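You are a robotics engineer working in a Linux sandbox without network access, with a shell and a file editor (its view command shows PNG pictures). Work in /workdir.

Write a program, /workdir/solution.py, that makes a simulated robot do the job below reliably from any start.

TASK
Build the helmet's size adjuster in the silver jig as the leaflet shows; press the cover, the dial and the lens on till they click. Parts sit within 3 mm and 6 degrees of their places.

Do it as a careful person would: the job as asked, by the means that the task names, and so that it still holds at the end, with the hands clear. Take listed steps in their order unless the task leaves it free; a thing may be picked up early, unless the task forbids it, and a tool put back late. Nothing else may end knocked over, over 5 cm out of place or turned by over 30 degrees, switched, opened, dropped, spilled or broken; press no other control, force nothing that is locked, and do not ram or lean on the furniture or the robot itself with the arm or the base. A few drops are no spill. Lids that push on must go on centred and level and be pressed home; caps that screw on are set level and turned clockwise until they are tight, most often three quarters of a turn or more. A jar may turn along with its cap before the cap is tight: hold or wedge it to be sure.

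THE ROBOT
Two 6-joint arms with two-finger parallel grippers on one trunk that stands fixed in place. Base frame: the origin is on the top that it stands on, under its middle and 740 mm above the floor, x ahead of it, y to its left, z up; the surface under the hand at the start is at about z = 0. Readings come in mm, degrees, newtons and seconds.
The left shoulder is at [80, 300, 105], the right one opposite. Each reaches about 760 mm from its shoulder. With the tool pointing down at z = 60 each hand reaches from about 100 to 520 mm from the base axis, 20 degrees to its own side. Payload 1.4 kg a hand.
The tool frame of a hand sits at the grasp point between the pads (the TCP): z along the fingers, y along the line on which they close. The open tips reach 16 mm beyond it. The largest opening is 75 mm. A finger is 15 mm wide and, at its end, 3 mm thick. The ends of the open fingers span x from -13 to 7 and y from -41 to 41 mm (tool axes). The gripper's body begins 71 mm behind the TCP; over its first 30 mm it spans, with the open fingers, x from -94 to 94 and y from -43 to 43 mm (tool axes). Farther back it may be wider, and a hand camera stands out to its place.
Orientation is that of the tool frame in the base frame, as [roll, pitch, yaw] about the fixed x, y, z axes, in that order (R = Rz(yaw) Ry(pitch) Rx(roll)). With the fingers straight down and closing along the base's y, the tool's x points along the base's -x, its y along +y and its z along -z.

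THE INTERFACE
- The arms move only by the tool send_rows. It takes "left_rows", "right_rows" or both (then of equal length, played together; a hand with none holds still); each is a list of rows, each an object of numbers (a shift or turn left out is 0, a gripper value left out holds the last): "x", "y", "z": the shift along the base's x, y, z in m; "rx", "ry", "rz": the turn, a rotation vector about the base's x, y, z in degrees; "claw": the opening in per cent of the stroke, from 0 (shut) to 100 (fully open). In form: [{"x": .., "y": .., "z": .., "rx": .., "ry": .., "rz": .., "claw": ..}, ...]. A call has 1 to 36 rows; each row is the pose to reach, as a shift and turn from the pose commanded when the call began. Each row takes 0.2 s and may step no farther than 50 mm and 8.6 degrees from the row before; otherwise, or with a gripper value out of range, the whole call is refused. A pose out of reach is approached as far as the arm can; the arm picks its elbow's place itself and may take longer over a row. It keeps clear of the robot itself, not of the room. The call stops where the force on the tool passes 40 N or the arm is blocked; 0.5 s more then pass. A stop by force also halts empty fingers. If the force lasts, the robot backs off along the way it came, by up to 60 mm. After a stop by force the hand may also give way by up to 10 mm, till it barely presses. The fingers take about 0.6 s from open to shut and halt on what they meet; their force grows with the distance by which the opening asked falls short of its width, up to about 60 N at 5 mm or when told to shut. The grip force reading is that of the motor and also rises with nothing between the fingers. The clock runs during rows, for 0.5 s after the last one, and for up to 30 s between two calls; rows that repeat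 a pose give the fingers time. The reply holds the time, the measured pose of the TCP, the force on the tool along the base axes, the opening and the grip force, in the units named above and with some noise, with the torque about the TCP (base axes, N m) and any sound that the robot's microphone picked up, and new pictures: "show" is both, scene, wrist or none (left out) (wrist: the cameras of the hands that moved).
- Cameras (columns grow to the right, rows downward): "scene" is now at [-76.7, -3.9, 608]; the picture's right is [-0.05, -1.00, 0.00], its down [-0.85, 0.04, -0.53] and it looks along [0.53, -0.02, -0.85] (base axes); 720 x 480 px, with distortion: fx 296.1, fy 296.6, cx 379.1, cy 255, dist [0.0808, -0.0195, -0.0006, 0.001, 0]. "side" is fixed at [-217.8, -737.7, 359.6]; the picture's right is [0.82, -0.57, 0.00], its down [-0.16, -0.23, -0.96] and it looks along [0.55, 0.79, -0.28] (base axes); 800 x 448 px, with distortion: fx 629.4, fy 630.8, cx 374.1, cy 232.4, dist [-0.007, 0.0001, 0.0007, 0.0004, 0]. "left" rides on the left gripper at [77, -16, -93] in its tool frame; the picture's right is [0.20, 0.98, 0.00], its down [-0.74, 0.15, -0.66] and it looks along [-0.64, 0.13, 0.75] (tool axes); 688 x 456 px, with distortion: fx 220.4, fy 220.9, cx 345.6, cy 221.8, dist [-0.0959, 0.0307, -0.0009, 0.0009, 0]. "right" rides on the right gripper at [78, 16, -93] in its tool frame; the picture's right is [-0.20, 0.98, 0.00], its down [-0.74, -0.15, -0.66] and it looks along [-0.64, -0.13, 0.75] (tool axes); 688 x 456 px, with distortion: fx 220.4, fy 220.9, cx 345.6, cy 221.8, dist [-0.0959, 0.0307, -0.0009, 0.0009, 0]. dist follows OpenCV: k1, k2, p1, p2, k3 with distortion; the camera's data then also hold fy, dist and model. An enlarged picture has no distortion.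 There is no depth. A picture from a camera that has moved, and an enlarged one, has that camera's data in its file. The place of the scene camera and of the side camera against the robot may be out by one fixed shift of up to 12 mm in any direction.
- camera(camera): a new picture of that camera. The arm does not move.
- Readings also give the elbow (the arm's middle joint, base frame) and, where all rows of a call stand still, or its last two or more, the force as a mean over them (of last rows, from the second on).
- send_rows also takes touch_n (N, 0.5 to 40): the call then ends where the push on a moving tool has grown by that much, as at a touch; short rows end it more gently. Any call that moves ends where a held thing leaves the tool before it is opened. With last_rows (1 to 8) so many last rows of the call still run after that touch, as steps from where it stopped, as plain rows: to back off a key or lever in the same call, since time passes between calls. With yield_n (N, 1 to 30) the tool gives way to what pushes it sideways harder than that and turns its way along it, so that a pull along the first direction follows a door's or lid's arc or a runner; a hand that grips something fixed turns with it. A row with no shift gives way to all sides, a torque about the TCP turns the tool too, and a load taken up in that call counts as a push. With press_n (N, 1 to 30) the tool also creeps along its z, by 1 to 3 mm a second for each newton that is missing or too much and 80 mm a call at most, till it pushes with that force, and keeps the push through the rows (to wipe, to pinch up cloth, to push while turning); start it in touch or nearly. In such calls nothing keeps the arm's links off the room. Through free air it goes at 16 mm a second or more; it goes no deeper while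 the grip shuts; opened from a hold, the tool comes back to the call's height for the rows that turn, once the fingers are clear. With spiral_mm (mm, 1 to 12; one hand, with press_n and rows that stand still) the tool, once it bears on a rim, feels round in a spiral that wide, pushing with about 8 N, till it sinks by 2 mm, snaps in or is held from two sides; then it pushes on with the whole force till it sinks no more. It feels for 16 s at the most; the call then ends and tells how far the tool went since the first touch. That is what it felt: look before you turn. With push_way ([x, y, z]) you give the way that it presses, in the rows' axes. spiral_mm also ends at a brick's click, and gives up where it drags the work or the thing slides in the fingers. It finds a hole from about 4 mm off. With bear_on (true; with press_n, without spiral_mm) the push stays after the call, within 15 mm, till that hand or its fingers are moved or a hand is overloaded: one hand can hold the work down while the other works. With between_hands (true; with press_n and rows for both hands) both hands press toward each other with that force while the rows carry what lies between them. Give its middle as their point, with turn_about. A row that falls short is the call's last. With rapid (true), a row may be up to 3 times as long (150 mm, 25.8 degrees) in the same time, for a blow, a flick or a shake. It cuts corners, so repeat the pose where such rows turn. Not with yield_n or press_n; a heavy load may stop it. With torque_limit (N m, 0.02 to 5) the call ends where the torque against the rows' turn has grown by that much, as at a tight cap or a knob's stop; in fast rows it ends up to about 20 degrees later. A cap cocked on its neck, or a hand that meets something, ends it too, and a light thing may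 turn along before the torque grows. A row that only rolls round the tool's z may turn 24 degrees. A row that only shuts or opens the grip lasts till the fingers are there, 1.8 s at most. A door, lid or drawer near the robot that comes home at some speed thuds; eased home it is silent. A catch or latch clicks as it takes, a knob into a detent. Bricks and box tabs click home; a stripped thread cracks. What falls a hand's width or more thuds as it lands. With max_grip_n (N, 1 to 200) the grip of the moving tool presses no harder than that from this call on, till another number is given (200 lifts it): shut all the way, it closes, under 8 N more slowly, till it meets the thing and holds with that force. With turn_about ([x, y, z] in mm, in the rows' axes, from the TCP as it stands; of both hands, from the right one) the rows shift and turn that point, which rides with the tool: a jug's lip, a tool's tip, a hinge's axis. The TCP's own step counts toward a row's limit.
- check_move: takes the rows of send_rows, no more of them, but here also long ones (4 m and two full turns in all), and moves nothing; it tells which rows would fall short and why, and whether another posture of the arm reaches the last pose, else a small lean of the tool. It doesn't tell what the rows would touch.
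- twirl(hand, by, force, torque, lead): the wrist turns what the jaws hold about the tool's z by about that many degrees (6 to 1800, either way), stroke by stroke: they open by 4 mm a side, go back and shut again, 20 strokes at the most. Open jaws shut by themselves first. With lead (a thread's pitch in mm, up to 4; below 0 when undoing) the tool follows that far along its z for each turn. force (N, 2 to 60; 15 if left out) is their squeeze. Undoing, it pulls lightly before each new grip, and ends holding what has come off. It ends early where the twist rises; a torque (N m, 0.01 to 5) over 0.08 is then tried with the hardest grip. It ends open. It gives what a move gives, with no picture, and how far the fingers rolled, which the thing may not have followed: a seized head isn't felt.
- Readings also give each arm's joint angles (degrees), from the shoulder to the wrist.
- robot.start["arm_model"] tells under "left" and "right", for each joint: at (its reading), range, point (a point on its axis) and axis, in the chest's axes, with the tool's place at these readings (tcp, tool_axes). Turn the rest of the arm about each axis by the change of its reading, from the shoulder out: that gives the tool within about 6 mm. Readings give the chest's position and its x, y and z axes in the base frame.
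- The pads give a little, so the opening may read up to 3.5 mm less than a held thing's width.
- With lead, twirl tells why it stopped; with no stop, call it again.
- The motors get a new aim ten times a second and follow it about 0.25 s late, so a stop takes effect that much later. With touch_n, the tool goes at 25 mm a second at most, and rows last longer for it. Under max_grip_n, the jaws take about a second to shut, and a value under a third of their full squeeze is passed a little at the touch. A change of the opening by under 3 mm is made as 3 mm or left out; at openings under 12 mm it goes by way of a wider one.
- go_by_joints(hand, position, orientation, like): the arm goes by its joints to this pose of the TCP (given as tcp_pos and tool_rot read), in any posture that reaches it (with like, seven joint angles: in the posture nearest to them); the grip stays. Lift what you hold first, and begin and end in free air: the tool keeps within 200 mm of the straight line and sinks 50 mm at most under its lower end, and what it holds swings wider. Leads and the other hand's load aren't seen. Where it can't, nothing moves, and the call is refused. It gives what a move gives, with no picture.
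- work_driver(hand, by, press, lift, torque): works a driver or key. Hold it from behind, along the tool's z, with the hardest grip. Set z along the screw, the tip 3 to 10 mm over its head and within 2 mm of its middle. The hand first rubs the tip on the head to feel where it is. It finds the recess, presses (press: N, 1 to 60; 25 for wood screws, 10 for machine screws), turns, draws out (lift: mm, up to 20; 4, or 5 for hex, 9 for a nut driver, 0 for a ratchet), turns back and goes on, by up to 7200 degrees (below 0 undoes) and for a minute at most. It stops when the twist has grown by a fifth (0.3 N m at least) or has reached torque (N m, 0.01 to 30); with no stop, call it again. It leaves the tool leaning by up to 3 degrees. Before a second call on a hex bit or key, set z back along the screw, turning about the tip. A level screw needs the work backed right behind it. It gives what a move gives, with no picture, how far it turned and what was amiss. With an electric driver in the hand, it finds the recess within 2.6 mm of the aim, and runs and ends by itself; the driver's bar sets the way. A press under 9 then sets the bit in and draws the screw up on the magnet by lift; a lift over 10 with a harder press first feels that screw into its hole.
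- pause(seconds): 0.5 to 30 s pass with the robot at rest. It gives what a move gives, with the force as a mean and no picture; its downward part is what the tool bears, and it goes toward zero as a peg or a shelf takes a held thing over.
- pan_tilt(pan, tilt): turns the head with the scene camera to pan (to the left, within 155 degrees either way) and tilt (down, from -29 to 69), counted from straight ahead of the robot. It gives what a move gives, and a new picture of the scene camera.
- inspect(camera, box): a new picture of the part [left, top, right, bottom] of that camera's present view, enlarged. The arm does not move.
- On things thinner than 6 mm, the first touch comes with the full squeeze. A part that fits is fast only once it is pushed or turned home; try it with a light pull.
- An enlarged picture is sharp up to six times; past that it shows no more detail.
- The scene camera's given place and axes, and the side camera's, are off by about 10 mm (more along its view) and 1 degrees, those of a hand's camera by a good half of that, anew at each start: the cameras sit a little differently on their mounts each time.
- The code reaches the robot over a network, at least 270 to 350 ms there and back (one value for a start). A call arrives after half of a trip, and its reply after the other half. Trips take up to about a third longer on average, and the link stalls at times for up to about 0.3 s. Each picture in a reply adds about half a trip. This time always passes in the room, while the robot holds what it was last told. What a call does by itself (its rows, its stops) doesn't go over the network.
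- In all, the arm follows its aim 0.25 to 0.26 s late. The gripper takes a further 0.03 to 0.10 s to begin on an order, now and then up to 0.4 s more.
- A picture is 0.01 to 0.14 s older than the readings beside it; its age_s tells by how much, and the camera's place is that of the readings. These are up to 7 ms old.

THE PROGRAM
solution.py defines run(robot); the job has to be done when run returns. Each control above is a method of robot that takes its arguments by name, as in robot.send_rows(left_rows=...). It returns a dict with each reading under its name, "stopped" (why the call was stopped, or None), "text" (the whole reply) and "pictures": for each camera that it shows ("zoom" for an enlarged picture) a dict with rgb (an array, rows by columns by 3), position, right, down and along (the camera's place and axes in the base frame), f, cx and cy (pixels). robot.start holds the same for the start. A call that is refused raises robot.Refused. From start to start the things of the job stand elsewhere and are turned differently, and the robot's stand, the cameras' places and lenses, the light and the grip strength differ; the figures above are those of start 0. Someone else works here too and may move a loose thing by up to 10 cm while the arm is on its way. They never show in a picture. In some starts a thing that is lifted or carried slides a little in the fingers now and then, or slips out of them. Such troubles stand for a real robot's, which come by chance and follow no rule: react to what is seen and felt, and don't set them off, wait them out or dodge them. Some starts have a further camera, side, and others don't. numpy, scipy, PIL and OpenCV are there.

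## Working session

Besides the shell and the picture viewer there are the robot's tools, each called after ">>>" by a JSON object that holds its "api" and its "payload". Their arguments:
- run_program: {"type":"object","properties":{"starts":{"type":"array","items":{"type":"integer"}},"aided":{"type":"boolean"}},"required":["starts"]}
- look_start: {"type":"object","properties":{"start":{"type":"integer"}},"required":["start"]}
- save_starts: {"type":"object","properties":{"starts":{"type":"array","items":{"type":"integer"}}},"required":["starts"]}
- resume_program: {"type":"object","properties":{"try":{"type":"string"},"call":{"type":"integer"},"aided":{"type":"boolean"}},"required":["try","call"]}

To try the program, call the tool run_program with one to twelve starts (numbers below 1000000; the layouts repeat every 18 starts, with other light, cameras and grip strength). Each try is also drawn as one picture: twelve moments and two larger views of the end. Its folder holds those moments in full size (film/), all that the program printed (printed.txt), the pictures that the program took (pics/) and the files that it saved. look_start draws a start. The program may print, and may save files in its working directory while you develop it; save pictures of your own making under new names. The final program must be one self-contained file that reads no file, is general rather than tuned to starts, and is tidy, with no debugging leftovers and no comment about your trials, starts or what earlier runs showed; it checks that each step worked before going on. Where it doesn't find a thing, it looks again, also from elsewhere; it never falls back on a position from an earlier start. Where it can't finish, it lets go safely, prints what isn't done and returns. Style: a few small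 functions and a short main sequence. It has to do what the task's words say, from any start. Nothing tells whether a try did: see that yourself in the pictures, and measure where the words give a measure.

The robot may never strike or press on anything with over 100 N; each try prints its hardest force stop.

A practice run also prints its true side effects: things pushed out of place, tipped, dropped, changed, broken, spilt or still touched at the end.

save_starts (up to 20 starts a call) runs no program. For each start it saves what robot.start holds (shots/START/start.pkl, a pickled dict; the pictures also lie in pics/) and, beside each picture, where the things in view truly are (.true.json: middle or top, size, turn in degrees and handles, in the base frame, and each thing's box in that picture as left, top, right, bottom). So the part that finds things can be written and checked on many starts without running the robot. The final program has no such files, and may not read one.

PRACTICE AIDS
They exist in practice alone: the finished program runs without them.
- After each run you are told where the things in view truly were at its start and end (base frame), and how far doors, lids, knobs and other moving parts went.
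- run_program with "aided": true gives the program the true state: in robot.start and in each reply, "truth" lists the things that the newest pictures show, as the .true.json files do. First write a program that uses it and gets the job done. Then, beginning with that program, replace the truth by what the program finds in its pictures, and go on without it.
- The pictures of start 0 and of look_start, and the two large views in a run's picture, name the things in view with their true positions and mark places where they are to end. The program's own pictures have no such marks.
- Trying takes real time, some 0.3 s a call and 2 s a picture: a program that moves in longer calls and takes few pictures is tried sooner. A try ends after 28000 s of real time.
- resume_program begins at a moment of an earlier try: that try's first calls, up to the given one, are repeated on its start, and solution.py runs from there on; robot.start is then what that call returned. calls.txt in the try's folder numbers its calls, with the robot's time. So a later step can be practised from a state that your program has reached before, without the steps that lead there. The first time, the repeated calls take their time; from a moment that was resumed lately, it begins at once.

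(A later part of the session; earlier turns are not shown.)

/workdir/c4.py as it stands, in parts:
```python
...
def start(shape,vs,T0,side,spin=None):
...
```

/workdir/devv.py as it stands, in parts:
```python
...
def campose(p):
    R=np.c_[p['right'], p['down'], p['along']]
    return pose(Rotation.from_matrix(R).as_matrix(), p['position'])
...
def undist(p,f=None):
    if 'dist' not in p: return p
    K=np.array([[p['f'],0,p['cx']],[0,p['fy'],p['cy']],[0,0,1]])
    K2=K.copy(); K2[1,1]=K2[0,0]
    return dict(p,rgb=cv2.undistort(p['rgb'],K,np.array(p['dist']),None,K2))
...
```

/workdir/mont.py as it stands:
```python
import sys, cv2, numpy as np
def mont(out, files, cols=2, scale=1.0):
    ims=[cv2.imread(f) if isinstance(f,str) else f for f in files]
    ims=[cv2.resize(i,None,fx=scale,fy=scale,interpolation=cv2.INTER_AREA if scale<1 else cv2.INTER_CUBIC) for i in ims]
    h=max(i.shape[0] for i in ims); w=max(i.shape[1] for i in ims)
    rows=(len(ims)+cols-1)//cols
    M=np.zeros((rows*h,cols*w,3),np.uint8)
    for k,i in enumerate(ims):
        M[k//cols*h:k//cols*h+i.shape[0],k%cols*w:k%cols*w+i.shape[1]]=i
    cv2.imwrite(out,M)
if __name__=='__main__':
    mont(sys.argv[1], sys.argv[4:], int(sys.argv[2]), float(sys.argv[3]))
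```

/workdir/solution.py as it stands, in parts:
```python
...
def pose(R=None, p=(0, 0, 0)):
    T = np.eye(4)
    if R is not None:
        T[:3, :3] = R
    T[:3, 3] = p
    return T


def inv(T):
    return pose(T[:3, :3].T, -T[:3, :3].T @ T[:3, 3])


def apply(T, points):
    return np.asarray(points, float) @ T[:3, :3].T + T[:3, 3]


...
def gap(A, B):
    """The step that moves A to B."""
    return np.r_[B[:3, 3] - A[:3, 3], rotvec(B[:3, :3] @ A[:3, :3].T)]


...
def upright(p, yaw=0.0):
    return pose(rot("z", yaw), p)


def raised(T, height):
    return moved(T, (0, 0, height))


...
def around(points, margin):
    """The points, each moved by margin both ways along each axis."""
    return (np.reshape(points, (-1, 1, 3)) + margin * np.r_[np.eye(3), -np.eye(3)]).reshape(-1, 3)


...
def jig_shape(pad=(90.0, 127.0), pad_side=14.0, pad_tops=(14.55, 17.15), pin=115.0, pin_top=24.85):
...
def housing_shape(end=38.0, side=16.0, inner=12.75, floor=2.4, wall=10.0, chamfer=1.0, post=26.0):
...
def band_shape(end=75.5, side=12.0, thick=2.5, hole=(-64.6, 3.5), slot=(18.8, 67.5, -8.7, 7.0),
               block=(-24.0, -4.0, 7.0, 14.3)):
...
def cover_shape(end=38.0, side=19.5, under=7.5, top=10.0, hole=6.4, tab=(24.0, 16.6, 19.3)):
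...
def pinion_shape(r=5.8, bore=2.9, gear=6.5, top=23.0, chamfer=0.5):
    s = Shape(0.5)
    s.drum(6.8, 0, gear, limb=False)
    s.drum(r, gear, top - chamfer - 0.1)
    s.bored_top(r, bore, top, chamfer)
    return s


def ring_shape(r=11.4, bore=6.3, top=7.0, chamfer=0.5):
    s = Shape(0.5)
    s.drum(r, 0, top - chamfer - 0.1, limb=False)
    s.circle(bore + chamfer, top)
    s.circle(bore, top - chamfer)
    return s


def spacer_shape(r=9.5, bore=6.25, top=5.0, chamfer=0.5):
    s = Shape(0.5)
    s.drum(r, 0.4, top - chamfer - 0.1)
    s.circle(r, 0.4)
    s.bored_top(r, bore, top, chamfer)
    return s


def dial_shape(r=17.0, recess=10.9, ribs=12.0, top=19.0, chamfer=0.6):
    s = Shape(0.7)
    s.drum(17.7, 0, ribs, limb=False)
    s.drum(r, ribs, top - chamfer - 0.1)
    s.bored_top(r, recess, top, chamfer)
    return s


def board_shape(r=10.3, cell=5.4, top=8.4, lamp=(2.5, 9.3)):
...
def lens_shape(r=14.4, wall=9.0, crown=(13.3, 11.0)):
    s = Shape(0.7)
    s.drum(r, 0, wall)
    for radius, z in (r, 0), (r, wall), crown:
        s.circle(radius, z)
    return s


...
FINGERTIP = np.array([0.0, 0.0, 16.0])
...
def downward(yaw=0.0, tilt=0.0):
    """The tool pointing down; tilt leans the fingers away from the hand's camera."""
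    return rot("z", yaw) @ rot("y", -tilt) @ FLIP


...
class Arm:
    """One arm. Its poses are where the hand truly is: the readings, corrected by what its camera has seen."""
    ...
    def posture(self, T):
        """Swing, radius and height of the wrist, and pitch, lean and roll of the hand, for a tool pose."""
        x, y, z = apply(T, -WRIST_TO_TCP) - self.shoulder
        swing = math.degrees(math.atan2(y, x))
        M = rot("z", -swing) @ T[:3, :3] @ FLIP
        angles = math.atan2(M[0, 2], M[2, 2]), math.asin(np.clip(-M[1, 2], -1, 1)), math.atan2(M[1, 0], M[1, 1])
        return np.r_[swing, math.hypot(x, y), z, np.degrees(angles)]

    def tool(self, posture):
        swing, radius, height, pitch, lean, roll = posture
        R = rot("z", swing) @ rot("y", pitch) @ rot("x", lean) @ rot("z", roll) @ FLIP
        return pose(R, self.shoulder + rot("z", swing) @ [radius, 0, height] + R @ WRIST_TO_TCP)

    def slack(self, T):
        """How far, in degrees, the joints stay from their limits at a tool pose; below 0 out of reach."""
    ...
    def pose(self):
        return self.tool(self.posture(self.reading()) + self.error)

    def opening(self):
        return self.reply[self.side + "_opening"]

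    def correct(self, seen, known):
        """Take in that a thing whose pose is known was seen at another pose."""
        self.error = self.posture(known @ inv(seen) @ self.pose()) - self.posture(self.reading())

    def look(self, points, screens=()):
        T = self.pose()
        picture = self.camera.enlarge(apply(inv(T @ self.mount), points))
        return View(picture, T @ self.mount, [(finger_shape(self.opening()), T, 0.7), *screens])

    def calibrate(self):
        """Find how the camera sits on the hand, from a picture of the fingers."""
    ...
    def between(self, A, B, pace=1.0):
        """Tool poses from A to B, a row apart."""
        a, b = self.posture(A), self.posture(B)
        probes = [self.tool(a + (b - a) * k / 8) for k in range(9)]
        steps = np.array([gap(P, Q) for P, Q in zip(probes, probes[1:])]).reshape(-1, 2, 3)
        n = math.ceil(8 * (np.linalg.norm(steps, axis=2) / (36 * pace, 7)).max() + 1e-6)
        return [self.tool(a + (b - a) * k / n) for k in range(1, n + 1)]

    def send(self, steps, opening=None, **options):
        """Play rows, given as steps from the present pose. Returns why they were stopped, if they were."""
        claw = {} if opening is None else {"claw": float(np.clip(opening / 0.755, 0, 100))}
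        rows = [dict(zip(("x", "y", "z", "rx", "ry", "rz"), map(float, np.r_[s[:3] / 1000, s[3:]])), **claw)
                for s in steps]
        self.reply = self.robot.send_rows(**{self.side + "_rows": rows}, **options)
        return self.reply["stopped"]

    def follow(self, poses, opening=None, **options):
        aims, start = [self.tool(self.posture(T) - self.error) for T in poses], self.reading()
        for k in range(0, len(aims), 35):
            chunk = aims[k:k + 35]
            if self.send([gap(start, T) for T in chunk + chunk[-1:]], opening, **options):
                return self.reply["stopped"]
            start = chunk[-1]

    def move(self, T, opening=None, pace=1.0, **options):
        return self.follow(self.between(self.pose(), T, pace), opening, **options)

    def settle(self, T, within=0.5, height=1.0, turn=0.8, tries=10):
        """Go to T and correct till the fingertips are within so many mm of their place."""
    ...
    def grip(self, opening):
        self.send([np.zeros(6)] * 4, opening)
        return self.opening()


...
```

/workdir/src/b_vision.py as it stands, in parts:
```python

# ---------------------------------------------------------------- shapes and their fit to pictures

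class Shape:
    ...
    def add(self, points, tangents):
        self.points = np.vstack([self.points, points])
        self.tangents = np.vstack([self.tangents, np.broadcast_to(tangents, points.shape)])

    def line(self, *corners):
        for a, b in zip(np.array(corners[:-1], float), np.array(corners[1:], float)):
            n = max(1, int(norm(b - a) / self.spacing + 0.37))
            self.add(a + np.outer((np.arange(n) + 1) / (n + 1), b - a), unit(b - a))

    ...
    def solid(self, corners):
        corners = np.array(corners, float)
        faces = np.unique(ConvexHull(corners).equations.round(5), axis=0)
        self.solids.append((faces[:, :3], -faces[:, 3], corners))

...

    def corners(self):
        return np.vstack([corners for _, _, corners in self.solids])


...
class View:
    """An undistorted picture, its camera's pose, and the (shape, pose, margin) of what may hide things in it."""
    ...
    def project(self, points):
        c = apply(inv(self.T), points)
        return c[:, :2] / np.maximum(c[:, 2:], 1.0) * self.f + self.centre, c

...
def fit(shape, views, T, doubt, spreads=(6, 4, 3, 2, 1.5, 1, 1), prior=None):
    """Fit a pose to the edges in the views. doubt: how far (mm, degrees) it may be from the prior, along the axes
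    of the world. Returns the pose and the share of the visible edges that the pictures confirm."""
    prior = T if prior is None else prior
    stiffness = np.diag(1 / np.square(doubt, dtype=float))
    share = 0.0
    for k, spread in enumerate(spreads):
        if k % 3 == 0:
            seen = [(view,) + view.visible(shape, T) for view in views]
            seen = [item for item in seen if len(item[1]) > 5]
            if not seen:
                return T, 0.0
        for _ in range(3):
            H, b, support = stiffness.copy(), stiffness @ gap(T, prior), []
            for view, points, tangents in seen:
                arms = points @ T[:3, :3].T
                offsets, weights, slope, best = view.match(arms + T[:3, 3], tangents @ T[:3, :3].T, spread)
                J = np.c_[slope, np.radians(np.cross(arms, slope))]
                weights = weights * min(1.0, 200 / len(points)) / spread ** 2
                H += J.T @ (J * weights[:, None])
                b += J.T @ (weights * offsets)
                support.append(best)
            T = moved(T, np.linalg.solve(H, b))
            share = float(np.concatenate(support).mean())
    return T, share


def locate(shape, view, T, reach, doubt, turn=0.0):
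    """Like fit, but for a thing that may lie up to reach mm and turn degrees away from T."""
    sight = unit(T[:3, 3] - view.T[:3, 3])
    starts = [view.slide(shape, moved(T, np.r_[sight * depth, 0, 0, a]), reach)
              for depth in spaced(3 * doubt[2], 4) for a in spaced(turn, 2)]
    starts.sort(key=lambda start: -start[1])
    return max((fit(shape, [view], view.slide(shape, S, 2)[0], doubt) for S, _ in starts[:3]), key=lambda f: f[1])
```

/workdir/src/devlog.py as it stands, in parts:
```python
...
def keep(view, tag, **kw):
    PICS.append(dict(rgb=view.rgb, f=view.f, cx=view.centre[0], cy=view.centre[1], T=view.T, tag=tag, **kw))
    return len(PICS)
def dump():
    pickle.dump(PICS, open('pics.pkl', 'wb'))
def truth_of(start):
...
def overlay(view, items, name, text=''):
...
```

>>> {"api": "run_program", "payload": {"starts": [12]}}

```text
start 12: the program ran to its end; ended at 54 s after 33 calls; force stops 0; side effects: none; picture: runs/006_start12/film.png
truly, at the start (base frame, mm): adjuster housing middle [450.0, 62.0, 13.0], turned -133.0 degrees; toothed band middle [286.0, 303.0, 7.0], turned -147.0 degrees; toothed band middle [233.0, -34.0, 7.0], turned 124.0 degrees; pinion middle [231.0, -240.0, 12.0], turned -160.0 degrees; ratchet ring middle [405.0, -270.0, 18.0], turned -94.0 degrees; brass spacer middle [405.0, -330.0, 17.0], turned -90.0 degrees; lamp board middle [356.0, -365.0, 5.0], turned 52.0 degrees; adjuster cover middle [590.0, 258.0, 5.0], turned 55.0 degrees; ribbed dial middle [302.0, -328.0, 10.0], turned 69.0 degrees; lamp lens middle [478.0, -321.0, 6.0], turned -25.0 degrees; leaflet middle [631.0, -107.0, 133.0], turned -85.0 degrees
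truly, at the end (base frame, mm): adjuster housing middle [340.0, 10.0, 25.0], turned -90.0 degrees; toothed band middle [286.0, 303.0, 7.0], turned -147.0 degrees; toothed band middle [233.0, -34.0, 7.0], turned 124.0 degrees; pinion middle [231.0, -240.0, 12.0], turned -160.0 degrees; ratchet ring middle [405.0, -270.0, 18.0], turned -94.0 degrees; brass spacer middle [405.0, -330.0, 17.0], turned -90.0 degrees; lamp board middle [356.0, -365.0, 5.0], turned 52.0 degrees; adjuster cover middle [590.0, 258.0, 5.0], turned 55.0 degrees; ribbed dial middle [302.0, -328.0, 10.0], turned 69.0 degrees; lamp lens middle [478.0, -321.0, 6.0], turned -25.0 degrees; leaflet middle [631.0, -107.0, 133.0], turned -85.0 degrees
calib True [  86.72  -18.5  -101.79]
calib True [ 75.1   17.11 -90.08]
jig [-0.47  7.33  0.58  0.74 -0.63  5.17] 0.8042517304420471 [-0.84 -1.75 -0.79  0.96  0.01 -4.34]
jig [ 1.51 -1.89  1.36  0.33 -1.14 -2.11] 0.74333655834198 [ 0.73 -0.22 -1.7   0.57 -1.04  1.37]
housing slack 19.516422895698184 11.258861785615963
 first [ 1.02  0.31  0.23 -0.05 -0.89 -0.09] 0.6004394292831421
 second [-0.22 -0.8   0.32 -0.19 -0.09 -0.01] 0.6106534600257874
 down True tip [450.76  61.3    3.35] F [1.0, -0.3, 1.1] open 48.0 0.1 None []
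 shut tip [450.82  61.33   3.43] F [0.3, 0.3, 0.6] open 31.0 57.6 None []
 up tip [450.22  62.86  31.37] F [0.3, -1.1, -0.3] open 31.0 58.3 None []
 held [-1.04  0.23  0.36  0.84 -0.07 -0.01] vs plan [-0.88  0.07  0.15  1.15 -0.04 -0.05] 0.6148244738578796
 at 25 jig [-0.31 -1.88  1.46 -0.21  0.43 -0.1 ] 0.86 held [-0.24  0.13  0.42 -0.84 -0.18  0.06] 0.6
 at 9 jig [-0.28 -0.16 -0.1   0.03  0.43 -0.17] 0.85 held [-0.03  0.01  0.02 -0.03 -0.03  0.01] 0.6
 off [ 0.25 -0.02  8.57 -0.15 -0.93 -0.08]
 touch tip [340.92  11.14  17.77] F [0.1, 0.7, -0.2] open 30.9 58.0 stopped in row 2 (left hand): the force on the tool changed by as much as was asked; the commanded pose now lies on the row's line, as far along as the tool got ["stopped in row 2 (left hand): the force on the tool changed by as much as was asked; the commanded pose now lies on the row's line, as far along as the tool got"]
 off [ 0.18  0.02  2.18 -0.03 -0.43  0.02]
 touch tip [340.81  11.54  16.27] F [-0.3, 0.5, 0.1] open 30.9 58.4 stopped in row 2 (left hand): the force on the tool changed by as much as was asked; the commanded pose now lies on the row's line, as far along as the tool got ["stopped in row 2 (left hand): the force on the tool changed by as much as was asked; the commanded pose now lies on the row's line, as far along as the tool got"]
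 off [ 0.07  0.42  0.68 -0.03 -0.43  0.02]
 press tip [341.43  10.7   15.66] F [0.7, -1.0, 4.9] open 30.9 57.7 None []
 off [ 0.71 -0.46  0.08 -0.54 -0.82  0.03]
 open tip [340.6   11.03  16.47] F [0.3, 1.1, 0.3] open 43.9 0.0 None []
 off [-0.12 -0.12  0.88 -0.44 -0.72 -0.07]
result [ 0.29  0.27 -0.22  0.12 -0.67  0.31] [ 0.19  0.6   0.78  0.3  -0.37 -0.16] 0.7449533939361572 0.6422342658042908
```

```bash
cd /workdir && cat > ov.py <<'EOF'
import sys,glob
from mont import mont
# ov.py run cols scale idx...   -> v/a.png
run=sorted(glob.glob('runs/%s*'%sys.argv[1]))[-1]
fs=[f for i in sys.argv[4:] for f in sorted(glob.glob('%s/ov/%03d*.jpg'%(run,int(i))))]
mont('v/a.png',fs,int(sys.argv[2]),float(sys.argv[3]))
EOF
python3 ov.py 006 2 1 2 4 5 7 8 6
```

```text
(no output)
```

View /workdir/v/a.png

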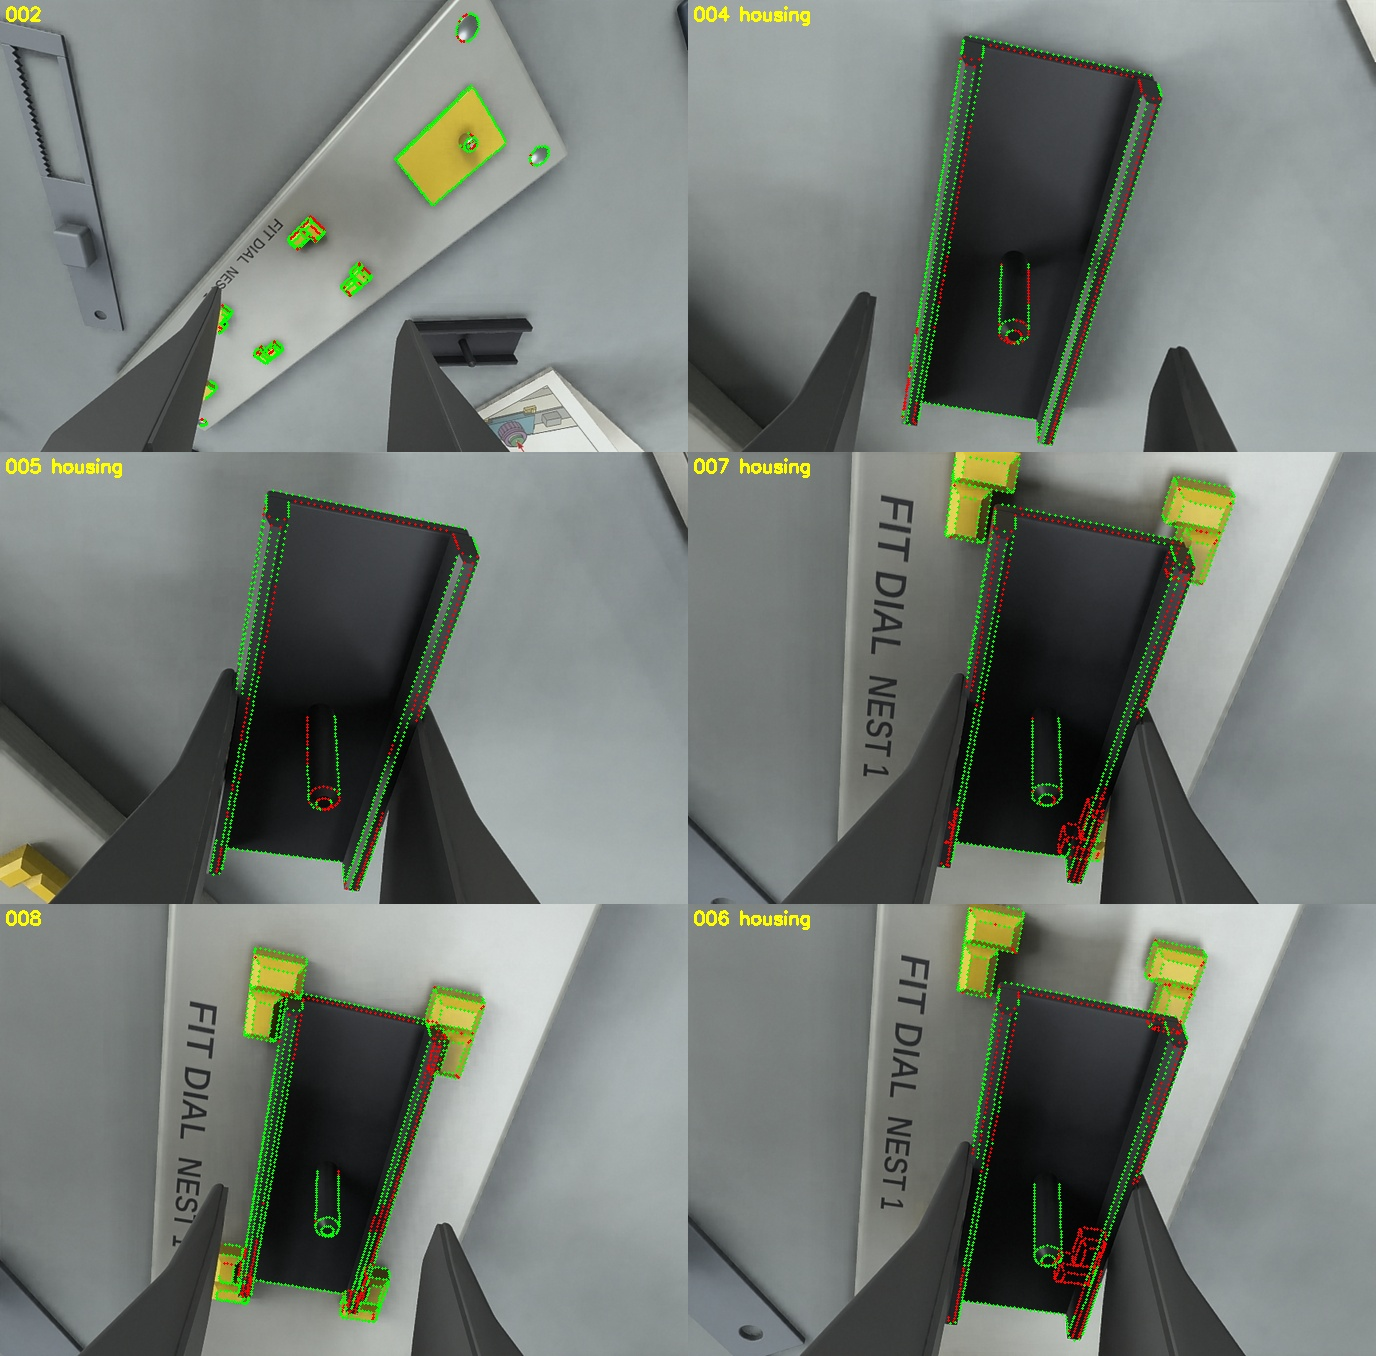

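```bash
cd /workdir && cat rect.py && python3 - <<'EOF'
exec(open('devv.py').read())
s=pickle.load(open('shots/12/start.pkl','rb')); p=undist(s['pictures']['scene']); v=View(p,campose(p))
X,Y=np.meshgrid(np.arange(750,-150,-1.),np.arange(750,-750,-1.),indexing='ij')
px=v.project(np.c_[X.ravel(),Y.ravel(),0*X.ravel()])[0].reshape(*X.shape,2).astype(np.float32)
im=cv2.remap(v.rgb[:,:,::-1].copy(),px[...,0],px[...,1],cv2.INTER_CUBIC)
for x in range(-100,750,100): cv2.line(im,(0,750-x),(1500,750-x),(0,255,255),1); cv2.putText(im,str(x),(0,750-x),0,.5,(0,255,255),1)
for y in range(-700,750,100): cv2.line(im,(750-y,0),(750-y,900),(0,255,255),1); cv2.putText(im,str(y),(750-y,20),0,.5,(0,255,255),1)
cv2.imwrite('v/a.png',im)
EOF
```

```text
exec(open('src/kin0.py').read())
import pickle
from mont import mont
def rectify(p, T, xr, yr, s, z=0, C=None):
    C = pose(np.c_[p['right'], p['down'], p['along']], p['position']) if C is None else C
    K = np.array([[p['f'],0,p['cx']],[0,p['f'],p['cy']],[0,0,1]])
    M = (inv(C) @ T)[:3]
    A = np.array([[1/s,0,xr[0]],[0,-1/s,yr[1]],[0,0,z],[0,0,1]])
    im = cv2.warpPerspective(p['rgb'][:,:,::-1].copy(), K@M@A, (int((xr[1]-xr[0])*s), int((yr[1]-yr[0])*s)), flags=cv2.INTER_CUBIC|cv2.WARP_INVERSE_MAP)
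    for x in range(int(xr[0]//10*10), int(xr[1])+1, 10):
        u=int((x-xr[0])*s); cv2.line(im,(u,0),(u,8),(0,0,255),1); cv2.putText(im,str(x),(u-8,20),0,.35,(0,255,255),1)
        for y in range(int(yr[0]//10*10), int(yr[1])+1, 10):
            cv2.circle(im,(u,int((yr[1]-y)*s)),1,(0,0,255),-1)
    for y in range(int(yr[0]//10*10), int(yr[1])+1, 10):
        cv2.putText(im,str(y),(2,int((yr[1]-y)*s)+4),0,.35,(0,255,255),1)
    return im
if __name__=='__main__':
    P=pickle.load(open('runs/004_start12/pics.pkl','rb'))
    T=pose(rot('z',-90),[355,0,0])
    a=rectify(P[0],T,(-160,160),(-55,55),5,12)
    b=rectify(P[23],pose(rot('z',-147),[286,303,0]),(-100,100),(-30,30),8,2.5)
    mont('v/a.png',[a,b],1,1)
```

View /workdir/v/a.png

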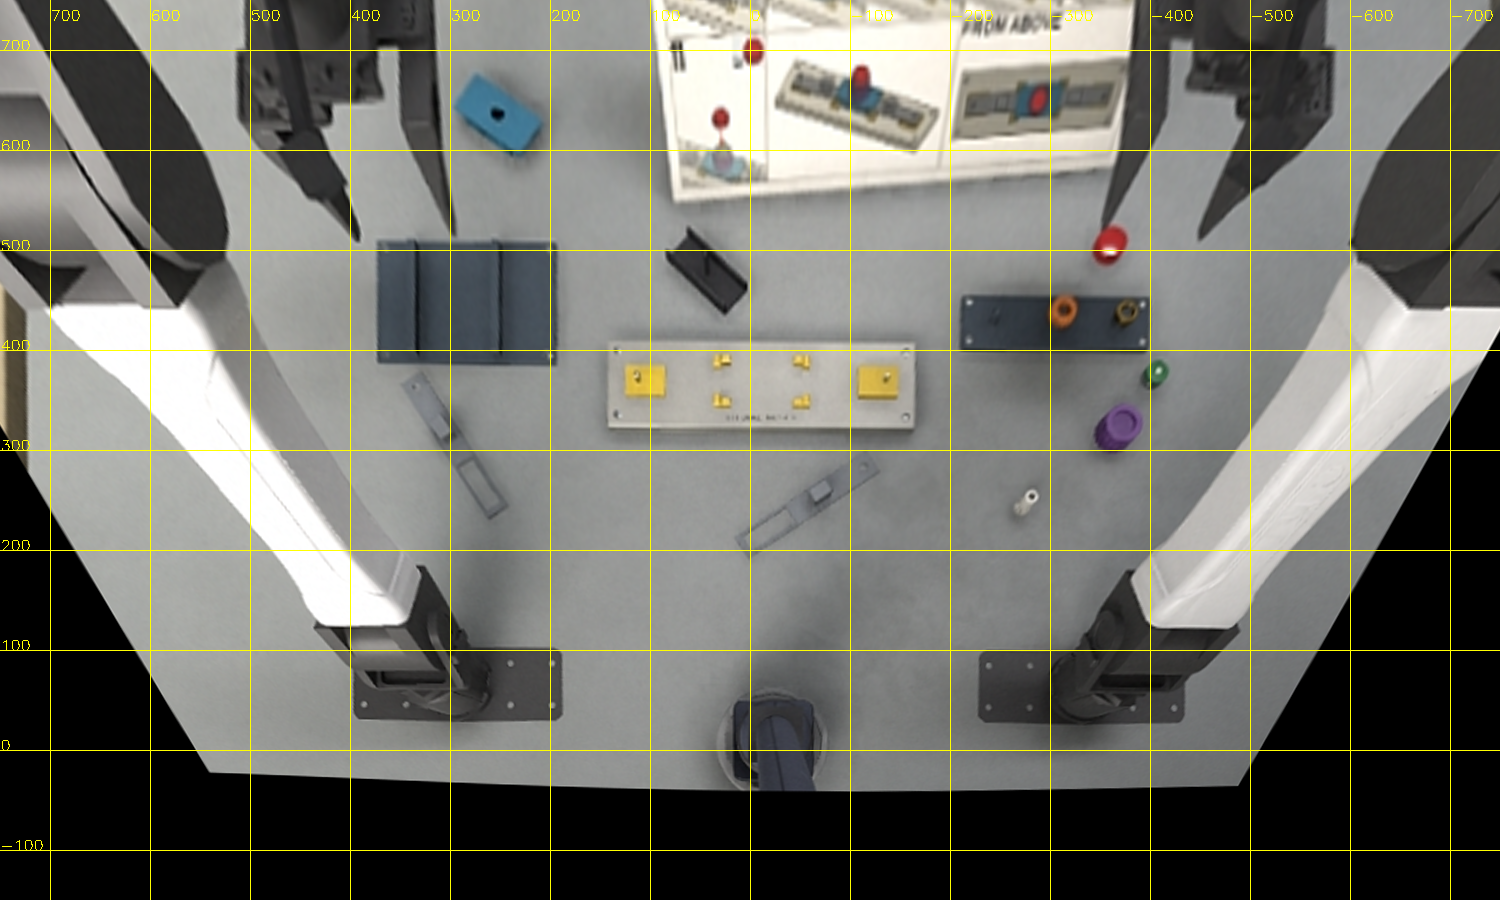

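```bash
cd /workdir && python3 - <<'EOF'
s=open('src/b_vision.py').read()
s=s.replace('''doubt: how far (mm, degrees) it may be from the prior, along the axes
    of the world. Returns''','''doubt: how far (mm, degrees) it may be from the prior, along and about
    its own axes. Returns''')
s=s.replace('''    stiffness = np.diag(1 / np.square(doubt, dtype=float))
''','''    axes = np.kron(np.eye(2), prior[:3, :3])
    stiffness = axes @ np.diag(1 / np.square(doubt, dtype=float)) @ axes.T
''')
s=s.replace('''    def corners(self):
''','''    def join(self, other, T):
        """Take in another shape, which stands upright at T."""
        self.add(apply(T, other.points), other.tangents @ T[:3, :3].T)
        self.limbs += [(*apply(T, (x, y, 0))[:2], r, bottom + T[2, 3], top + T[2, 3])
                       for x, y, r, bottom, top in other.limbs]
        for _, _, corners in other.solids:
            self.solid(apply(T, corners))
        return self

    def corners(self):
''')
open('src/b_vision.py','w').write(s)
EOF
cat > exp5.py <<'EOF'
def grasp(x, level, yaw, tilt=0):
    R = downward(yaw, tilt)
    return pose(R, np.array([x, 0, level + 5.5 * abs(math.sin(math.radians(tilt)))]) - R @ FINGERTIP)
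def say(arm, tag, goal=None, H=None):
    r = arm.reply
    print(tag, ('tip %s' % apply(arm.pose(), FINGERTIP)) if H is None else 'off %s' % gap(goal, arm.pose() @ H), 'F', r[arm.side + '_ft_force'], 'open', arm.opening(), [l[:150] for l in r['text'].split('\n') if not l.startswith(('left', 'right', 'chest', 'head', 'clock'))])
def hop(arm, T, z=110, opening=None):
    A = arm.pose(); A2 = raised(A, max(0, z - A[2, 3])); B2 = raised(T, max(0, z - T[2, 3]))
    if arm.follow(arm.between(A, A2) + arm.between(A2, B2) + arm.between(B2, T), opening): say(arm, 'HOP STOP')
def park(a): hop(a, a.tool([100 * a.sign, 280, 200, 0, 0, 0]))
def xpick(arm, shape, P, G, width, top, name):
    hop(arm, raised(P @ G, top + 20), 90, width + 12)
    v = arm.look(around(apply(P, shape.corners()), 15))
    S, sh = locate(shape, v, P, 22, (10, 10, 2, 1, 1, 4), 4); print(name, 'first', gap(P, S), round(sh, 2))
    overlay(v, [(shape, S)], '%03d' % keep(v, name + ' first', P=S), name)
    arm.settle(raised(S @ G, top + 2), 1, 2)
    v = arm.look(around(apply(S, shape.corners()), 4))
    S2, sh = locate(shape, v, S, 4, (2, 2, 1, 1, 1, 2)); print(' second', gap(S, S2), round(sh, 2))
    overlay(v, [(shape, S2)], '%03d' % keep(v, name + ' second', P=S2), name)
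    arm.move(raised(S2 @ G, 3), pace=0.3); ok = arm.settle(S2 @ G, 0.8, 0.6)
    H = inv(arm.pose()) @ S2
    arm.grip(0); say(arm, ' shut %s' % ok)
    arm.move(raised(arm.pose(), 35), pace=0.4)
    E = arm.pose() @ H
    v = arm.look(around(apply(E, shape.corners()), 4))
    S3, sh = locate(shape, v, E, 4, (1, 1, .5, 2, 2, 2)); H2 = inv(arm.pose()) @ S3
    print(' held', gap(H, H2), 'vs plan', gap(inv(G), H2), round(sh, 2))
    overlay(v, [(shape, S3)], '%03d' % keep(v, name + ' held', P=S3), name)
    return H2
def xalign(arm, shape, H, base, J, goal, heights, name):
    hop(arm, raised(goal @ inv(H), heights[0]), 100)
    for h in heights:
        arm.settle(raised(goal @ inv(H), h), 0.5, 0.8, 0.4)
        E = arm.pose() @ H
        v = arm.look(np.vstack([around(apply(E, shape.corners()), 5), around(np.r_[goal[:2, 3], 22], 42)]))
        S3, sh2 = fit(shape, [v], E, (.5, .5, .3, 1, 1, 1), (3, 2, 1.5, 1, 1))
        v.screens.append((shape, S3, 1.0))
        S, sh = locate(base, v, J, 8, (3, 3, 1.3, .7, .7, 1))
        H2 = inv(arm.pose()) @ S3
        print(' at', h, 'jig', gap(J, S), round(sh, 2), 'held', gap(H, H2), round(sh2, 2)); H = H2
        overlay(v, [(base, S)], '%03d' % keep(v, name + ' align', J=S, P=S3), name)
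        arm.correct(S, J)
    arm.settle(raised(goal @ inv(H), heights[-1]), 0.4, 0.8, 0.4)
    say(arm, ' ready', goal, H)
    return H
def best_grasp(arm, P, goal, x, level, turns):
    out = []
    rnd = len(turns) > 2
    for tilt in (0, 8, -8, 16, -16, 24, 32):
        for a in (range(0, 360, 15) if rnd else (0, 180)):
            G = grasp(x, level, a, tilt)
            s1 = min(arm.slack(P @ G), arm.slack(raised(P @ G, 45)))
            if s1 < 2: continue
            for b in turns:
                Q = goal @ upright((0, 0, 0), b)
                s = min(s1, arm.slack(Q @ G), arm.slack(raised(Q @ G, 40)))
                if s > 2: out.append((abs(tilt) + max(0, 15 - s) + .02 * abs(arm.posture(Q @ G)[5]) + .02 * abs(arm.posture(P @ G)[5]), tilt, G, Q))
    return min(out, key=lambda o: o[0]) if out else None
def survey_pics(arms, J, base, name, z, which):
    for a in which:
        for yaw in (-90, -20):
            hop(a, pose(downward(yaw * a.sign), [*J[:2, 3], z + 32]), opening=75)
            for r in (50, 22):
                v = a.look(around([*J[:2, 3], z - 12], r))
                if r == 50: S, sh = locate(base, v, J, 8, (3, 3, 1.3, .7, .7, 1))
                overlay(v, [(base, S)], '%03d' % keep(v, name + ' cal', J=S, tool=a.pose(), opening=a.opening()), name)
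        if a is not which[-1]: park(a)
def run(robot):
    tr = truth_of(12); J = upright([341, 10, 0], -90); base = jig_shape()
    arms = {s: Arm(robot, s) for s in ('left', 'right')}
    L, R = arms['left'], arms['right']
    for a in R, L:
        a.calibrate()
        hop(a, pose(downward(-60 * a.sign), [335, 10 + 30 * a.sign, 85]))
        v = a.look(around(apply(J, [(-120, 0, 12), (120, 0, 12)]), 45))
        S, sh = locate(base, v, J, 30, (10, 10, 4, 2, 2, 4), 10); a.correct(S, J)
        if a is R: park(a)
    RND = range(0, 360, 15); b0, b1 = tr['toothed band']
    steps = [('housing', housing_shape(), tr['adjuster housing'][0], 0, 3, 32, 26, upright((0, 0, 12)), (0, 180), (25, 9), 0),
             ('bandL', band_shape(), b0, -14, 4.5, 14, 15, upright((-50.4, 0, 14.55)), (0,), (28, 13), 0),
             ('bandR', band_shape(), b1, -14, 4.5, 14, 15, upright((50.4, 0, 17.15), 180), (0,), (26, 10.5), 0),
             ('pinion', pinion_shape(), tr['pinion'][0], 0, 10, 12, 23, upright((0, 0, 14.4)), RND, (38, 26), 0),
             ('cover', cover_shape(), tr['adjuster cover'][0], 0, 4, 39, 10, upright((0, 0, 14.5)), (0, 180), (32, 18), 1),
             ('ring', ring_shape(), tr['ratchet ring'][0], 0, 1.5, 24, 7, upright((0, 0, 24.5)), RND, (28, 15.5), 0),
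             ('spacer', spacer_shape(), tr['brass spacer'][0], 0, 1, 19, 5, upright((0, 0, 31.5)), RND, (21, 8.5), 0),
             ('dial', dial_shape(), tr['ribbed dial'][0], 0, 7, 36, 19, upright((0, 0, 25)), RND, (28, 15), 1),
             ('board', board_shape(), tr['lamp board'][0], 0, 4, 21, 10, upright((0, 0, 40.5)), RND, (20, 6), 0),
             ('lens', lens_shape(), tr['lamp lens'][0], 0, 2, 29, 12, upright((0, 0, 44)), RND, (22, 9), 1)]
    last = L
    try:
      for name, shape, P, x, level, width, top, seat, turns, heights, click in steps:
        opts = [(o, a) for a in (L, R) for o in [best_grasp(a, P, J @ seat, x, level, turns)] if o]
        (c, tilt, G, goal), arm = min(opts, key=lambda o: o[0][0]); print('==', name, arm.side, tilt)
        if arm is not last: park(last)
        last = arm
        H = xpick(arm, shape, P, G, width, top, name)
        H = xalign(arm, shape, H, base, J, goal, heights, name)
        h = heights[-1]
        while h > 0:
            h = max(h - 6, -1); before = (arm.pose() @ H)[2, 3]
            arm.move(raised(goal @ inv(H), h), pace=.15); say(arm, ' down %.0f' % h, goal, H)
            if (arm.pose() @ H)[2, 3] > goal[2, 3] + h + 4 and h > 0: break
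        arm.send([np.zeros(6)] * 8, press_n=6, push_way=[0, 0, -1]); say(arm, ' press', goal, H)
        if click:
            for n in (15, 25, 30):
                arm.send([np.zeros(6)] * 8, press_n=n, push_way=[0, 0, -1]); say(arm, ' press %d' % n, goal, H)
                if 'click' in arm.reply['text']: print(arm.reply.keys()); break
        elif (arm.pose() @ H)[2, 3] > goal[2, 3] + 2:
            arm.send([np.zeros(6)] * 8, press_n=8, spiral_mm=3, push_way=[0, 0, -1]); say(arm, ' spiral', goal, H)
        arm.grip(width + 10); say(arm, ' open', goal, H)
        arm.move(raised(arm.pose(), 35), pace=.4)
        v = arm.look(np.vstack([around(apply(goal, shape.corners()), 5), around(np.r_[goal[:2, 3], 22], 42)]), [(shape, goal, 1)])
        S, sh = locate(base, v, J, 8, (3, 3, 1.3, .7, .7, 1)); v.screens[-1] = (base, S, -.2)
        S2, sh2 = locate(shape, v, S @ inv(J) @ goal, 4, (1, 1, 1.5, 2, 2, 2))
        print('result', gap(S @ inv(J) @ goal, S2), round(sh, 2), round(sh2, 2))
        overlay(v, [(shape, S2)], '%03d' % keep(v, name + ' done', J=S, P=S2))
        base.join(shape, seat)
        other = L if arm is R else R
        survey_pics(arms, J, base, name, max(38, seat[2, 3] + top), [arm, other]); last = other
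    finally:
        dump()
EOF
cat src/[a-d]_*.py src/devlog.py exp5.py > solution.py
```

```text
(no output)
```

>>> {"api": "run_program", "payload": {"starts": [12]}}

```text
start 12: the program ran to its end; ended at 963 s after 538 calls; force stops 2, the hardest at 40 N; side effects: none; picture: runs/007_start12/film.png
truly, at the start (base frame, mm): adjuster housing middle [450.0, 62.0, 13.0], turned -133.0 degrees; toothed band middle [286.0, 303.0, 7.0], turned -147.0 degrees; toothed band middle [233.0, -34.0, 7.0], turned 124.0 degrees; pinion middle [231.0, -240.0, 12.0], turned -160.0 degrees; ratchet ring middle [405.0, -270.0, 18.0], turned -94.0 degrees; brass spacer middle [405.0, -330.0, 17.0], turned -90.0 degrees; lamp board middle [356.0, -365.0, 5.0], turned 52.0 degrees; adjuster cover middle [590.0, 258.0, 5.0], turned 55.0 degrees; ribbed dial middle [302.0, -328.0, 10.0], turned 69.0 degrees; lamp lens middle [478.0, -321.0, 6.0], turned -25.0 degrees; leaflet middle [631.0, -107.0, 133.0], turned -85.0 degrees
truly, at the end (base frame, mm): adjuster housing middle [340.0, 10.0, 25.0], turned -90.0 degrees; toothed band middle [339.0, 60.0, 22.0], turned -90.0 degrees; toothed band middle [339.0, -41.0, 25.0], turned 90.0 degrees; pinion middle [340.0, 10.0, 27.0], turned 124.0 degrees; ratchet ring middle [339.0, 10.0, 30.0], turned -161.0 degrees; brass spacer middle [340.0, 10.0, 36.0], turned -148.0 degrees; lamp board middle [340.0, 9.0, 47.0], turned 3.0 degrees; adjuster cover middle [340.0, 10.0, 21.0], turned -90.0 degrees; ribbed dial middle [340.0, 10.0, 36.0], turned 9.0 degrees; lamp lens middle [340.0, 10.0, 52.0], turned -52.0 degrees; leaflet middle [631.0, -107.0, 133.0], turned -85.0 degrees
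2] 0.61
 at 20 jig [-0.01 -0.93 -0.36  0.23  1.82 -0.28] 0.57 held [ 0.15 -0.07 -0.05  0.35  0.53 -0.02] 0.71
 at 6 jig [-0.58  0.92 -0.94 -0.06  0.35  0.09] 0.6 held [-0.25 -0.04  0.2  -0.43 -1.36  0.03] 0.7
 ready off [ 0.83  0.5   6.95  1.02 -0.75 -0.09] F [-0.4, -0.8, 12.1] open 19.2 ['stops so far: 2, the hardest at 40 N']
 down 0 off [ 0.56  0.92  6.45  1.04 -0.24  0.1 ] F [-1.0, -2.3, 14.0] open 19.2 ['stops so far: 2, the hardest at 40 N']
 press off [ 0.87  0.66  6.94  0.87  0.01 -0.  ] F [-3.1, -2.4, 8.4] open 19.2 ['stops so far: 2, the hardest at 40 N']
 spiral off [-0.69  2.9   3.33  1.13  1.07  0.78] F [-0.7, -3.1, 11.7] open 19.2 ['the right tool went since the first touch: [-0.6, 1.7, -3.5]', 'stops so far: 2, the hardest at 40 N']
 open off [-1.68  1.5   2.53  0.78  1.56  0.79] F [-0.9, -2.1, 10.1] open 31.0 ['stops so far: 2, the hardest at 40 N']
result [ 0.26  0.83  1.5   1.66 -0.28  0.01] 0.6 0.79
== lens right 0
lens first [-3.88 -4.94 -1.6  -2.42 -0.38  2.27] 0.65
 second [-0.49  1.35  0.57  0.03  0.07  0.  ] 0.57
 shut True tip [ 473.42 -324.48    1.12] F [0.3, -0.4, 0.0] open 27.8 ['stops so far: 2, the hardest at 40 N']
 held [-1.08 -0.74  1.39  0.24 -1.57 -0.01] vs plan [-1.36 -0.44  1.45  0.41 -1.32  0.05] 0.44
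 at 22 jig [ 0.27 -0.37  0.6   0.07  0.64 -0.21] 0.52 held [-0.06 -0.02  0.29  0.57  0.12  0.01] 0.56
 at 9 jig [-0.09 -0.1  -0.21 -0.08 -0.1  -0.11] 0.59 held [-0.06  0.    0.06 -0.1  -0.05 -0.  ] 0.54
 ready off [ 0.19  0.05  9.18  0.17 -0.33 -0.06] F [0.8, 0.4, 1.0] open 27.8 ['stops so far: 2, the hardest at 40 N']
 down 3 off [ 0.92 -0.19  3.78  0.06 -0.16 -0.05] F [-2.0, -1.0, -0.3] open 27.8 ['stops so far: 2, the hardest at 40 N']
 down -1 off [-0.1  -0.31  0.97  0.   -0.08 -0.05] F [1.6, 0.4, 3.2] open 27.8 ['stops so far: 2, the hardest at 40 N']
 press off [-0.03  0.25  0.47  0.39 -0.29  0.13] F [2.1, 0.2, 6.5] open 27.8 ['stops so far: 2, the hardest at 40 N']
 press 15 off [-0.75  1.11 -0.68  1.33 -0.24  0.19] F [1.6, -0.7, 12.5] open 27.8 ['stops so far: 2, the hardest at 40 N']
 press 25 off [-1.    1.42 -2.02  3.26 -0.72  0.07] F [-1.8, -3.0, 19.2] open 27.8 ['stops so far: 2, the hardest at 40 N']
 press 30 off [-1.49  1.47 -4.44  3.9  -0.75  0.13] F [-2.6, -6.9, 26.7] open 27.8 ['heard: snap', 'stops so far: 2, the hardest at 40 N']
 open off [ 2.18  4.62 -4.11  4.63 -1.45  0.15] F [-1.3, -6.7, 24.9] open 38.9 ['stops so far: 2, the hardest at 40 N']
result [-0.31  0.48  1.39 -1.43 -1.27 -0.04] 0.6 0.65
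```

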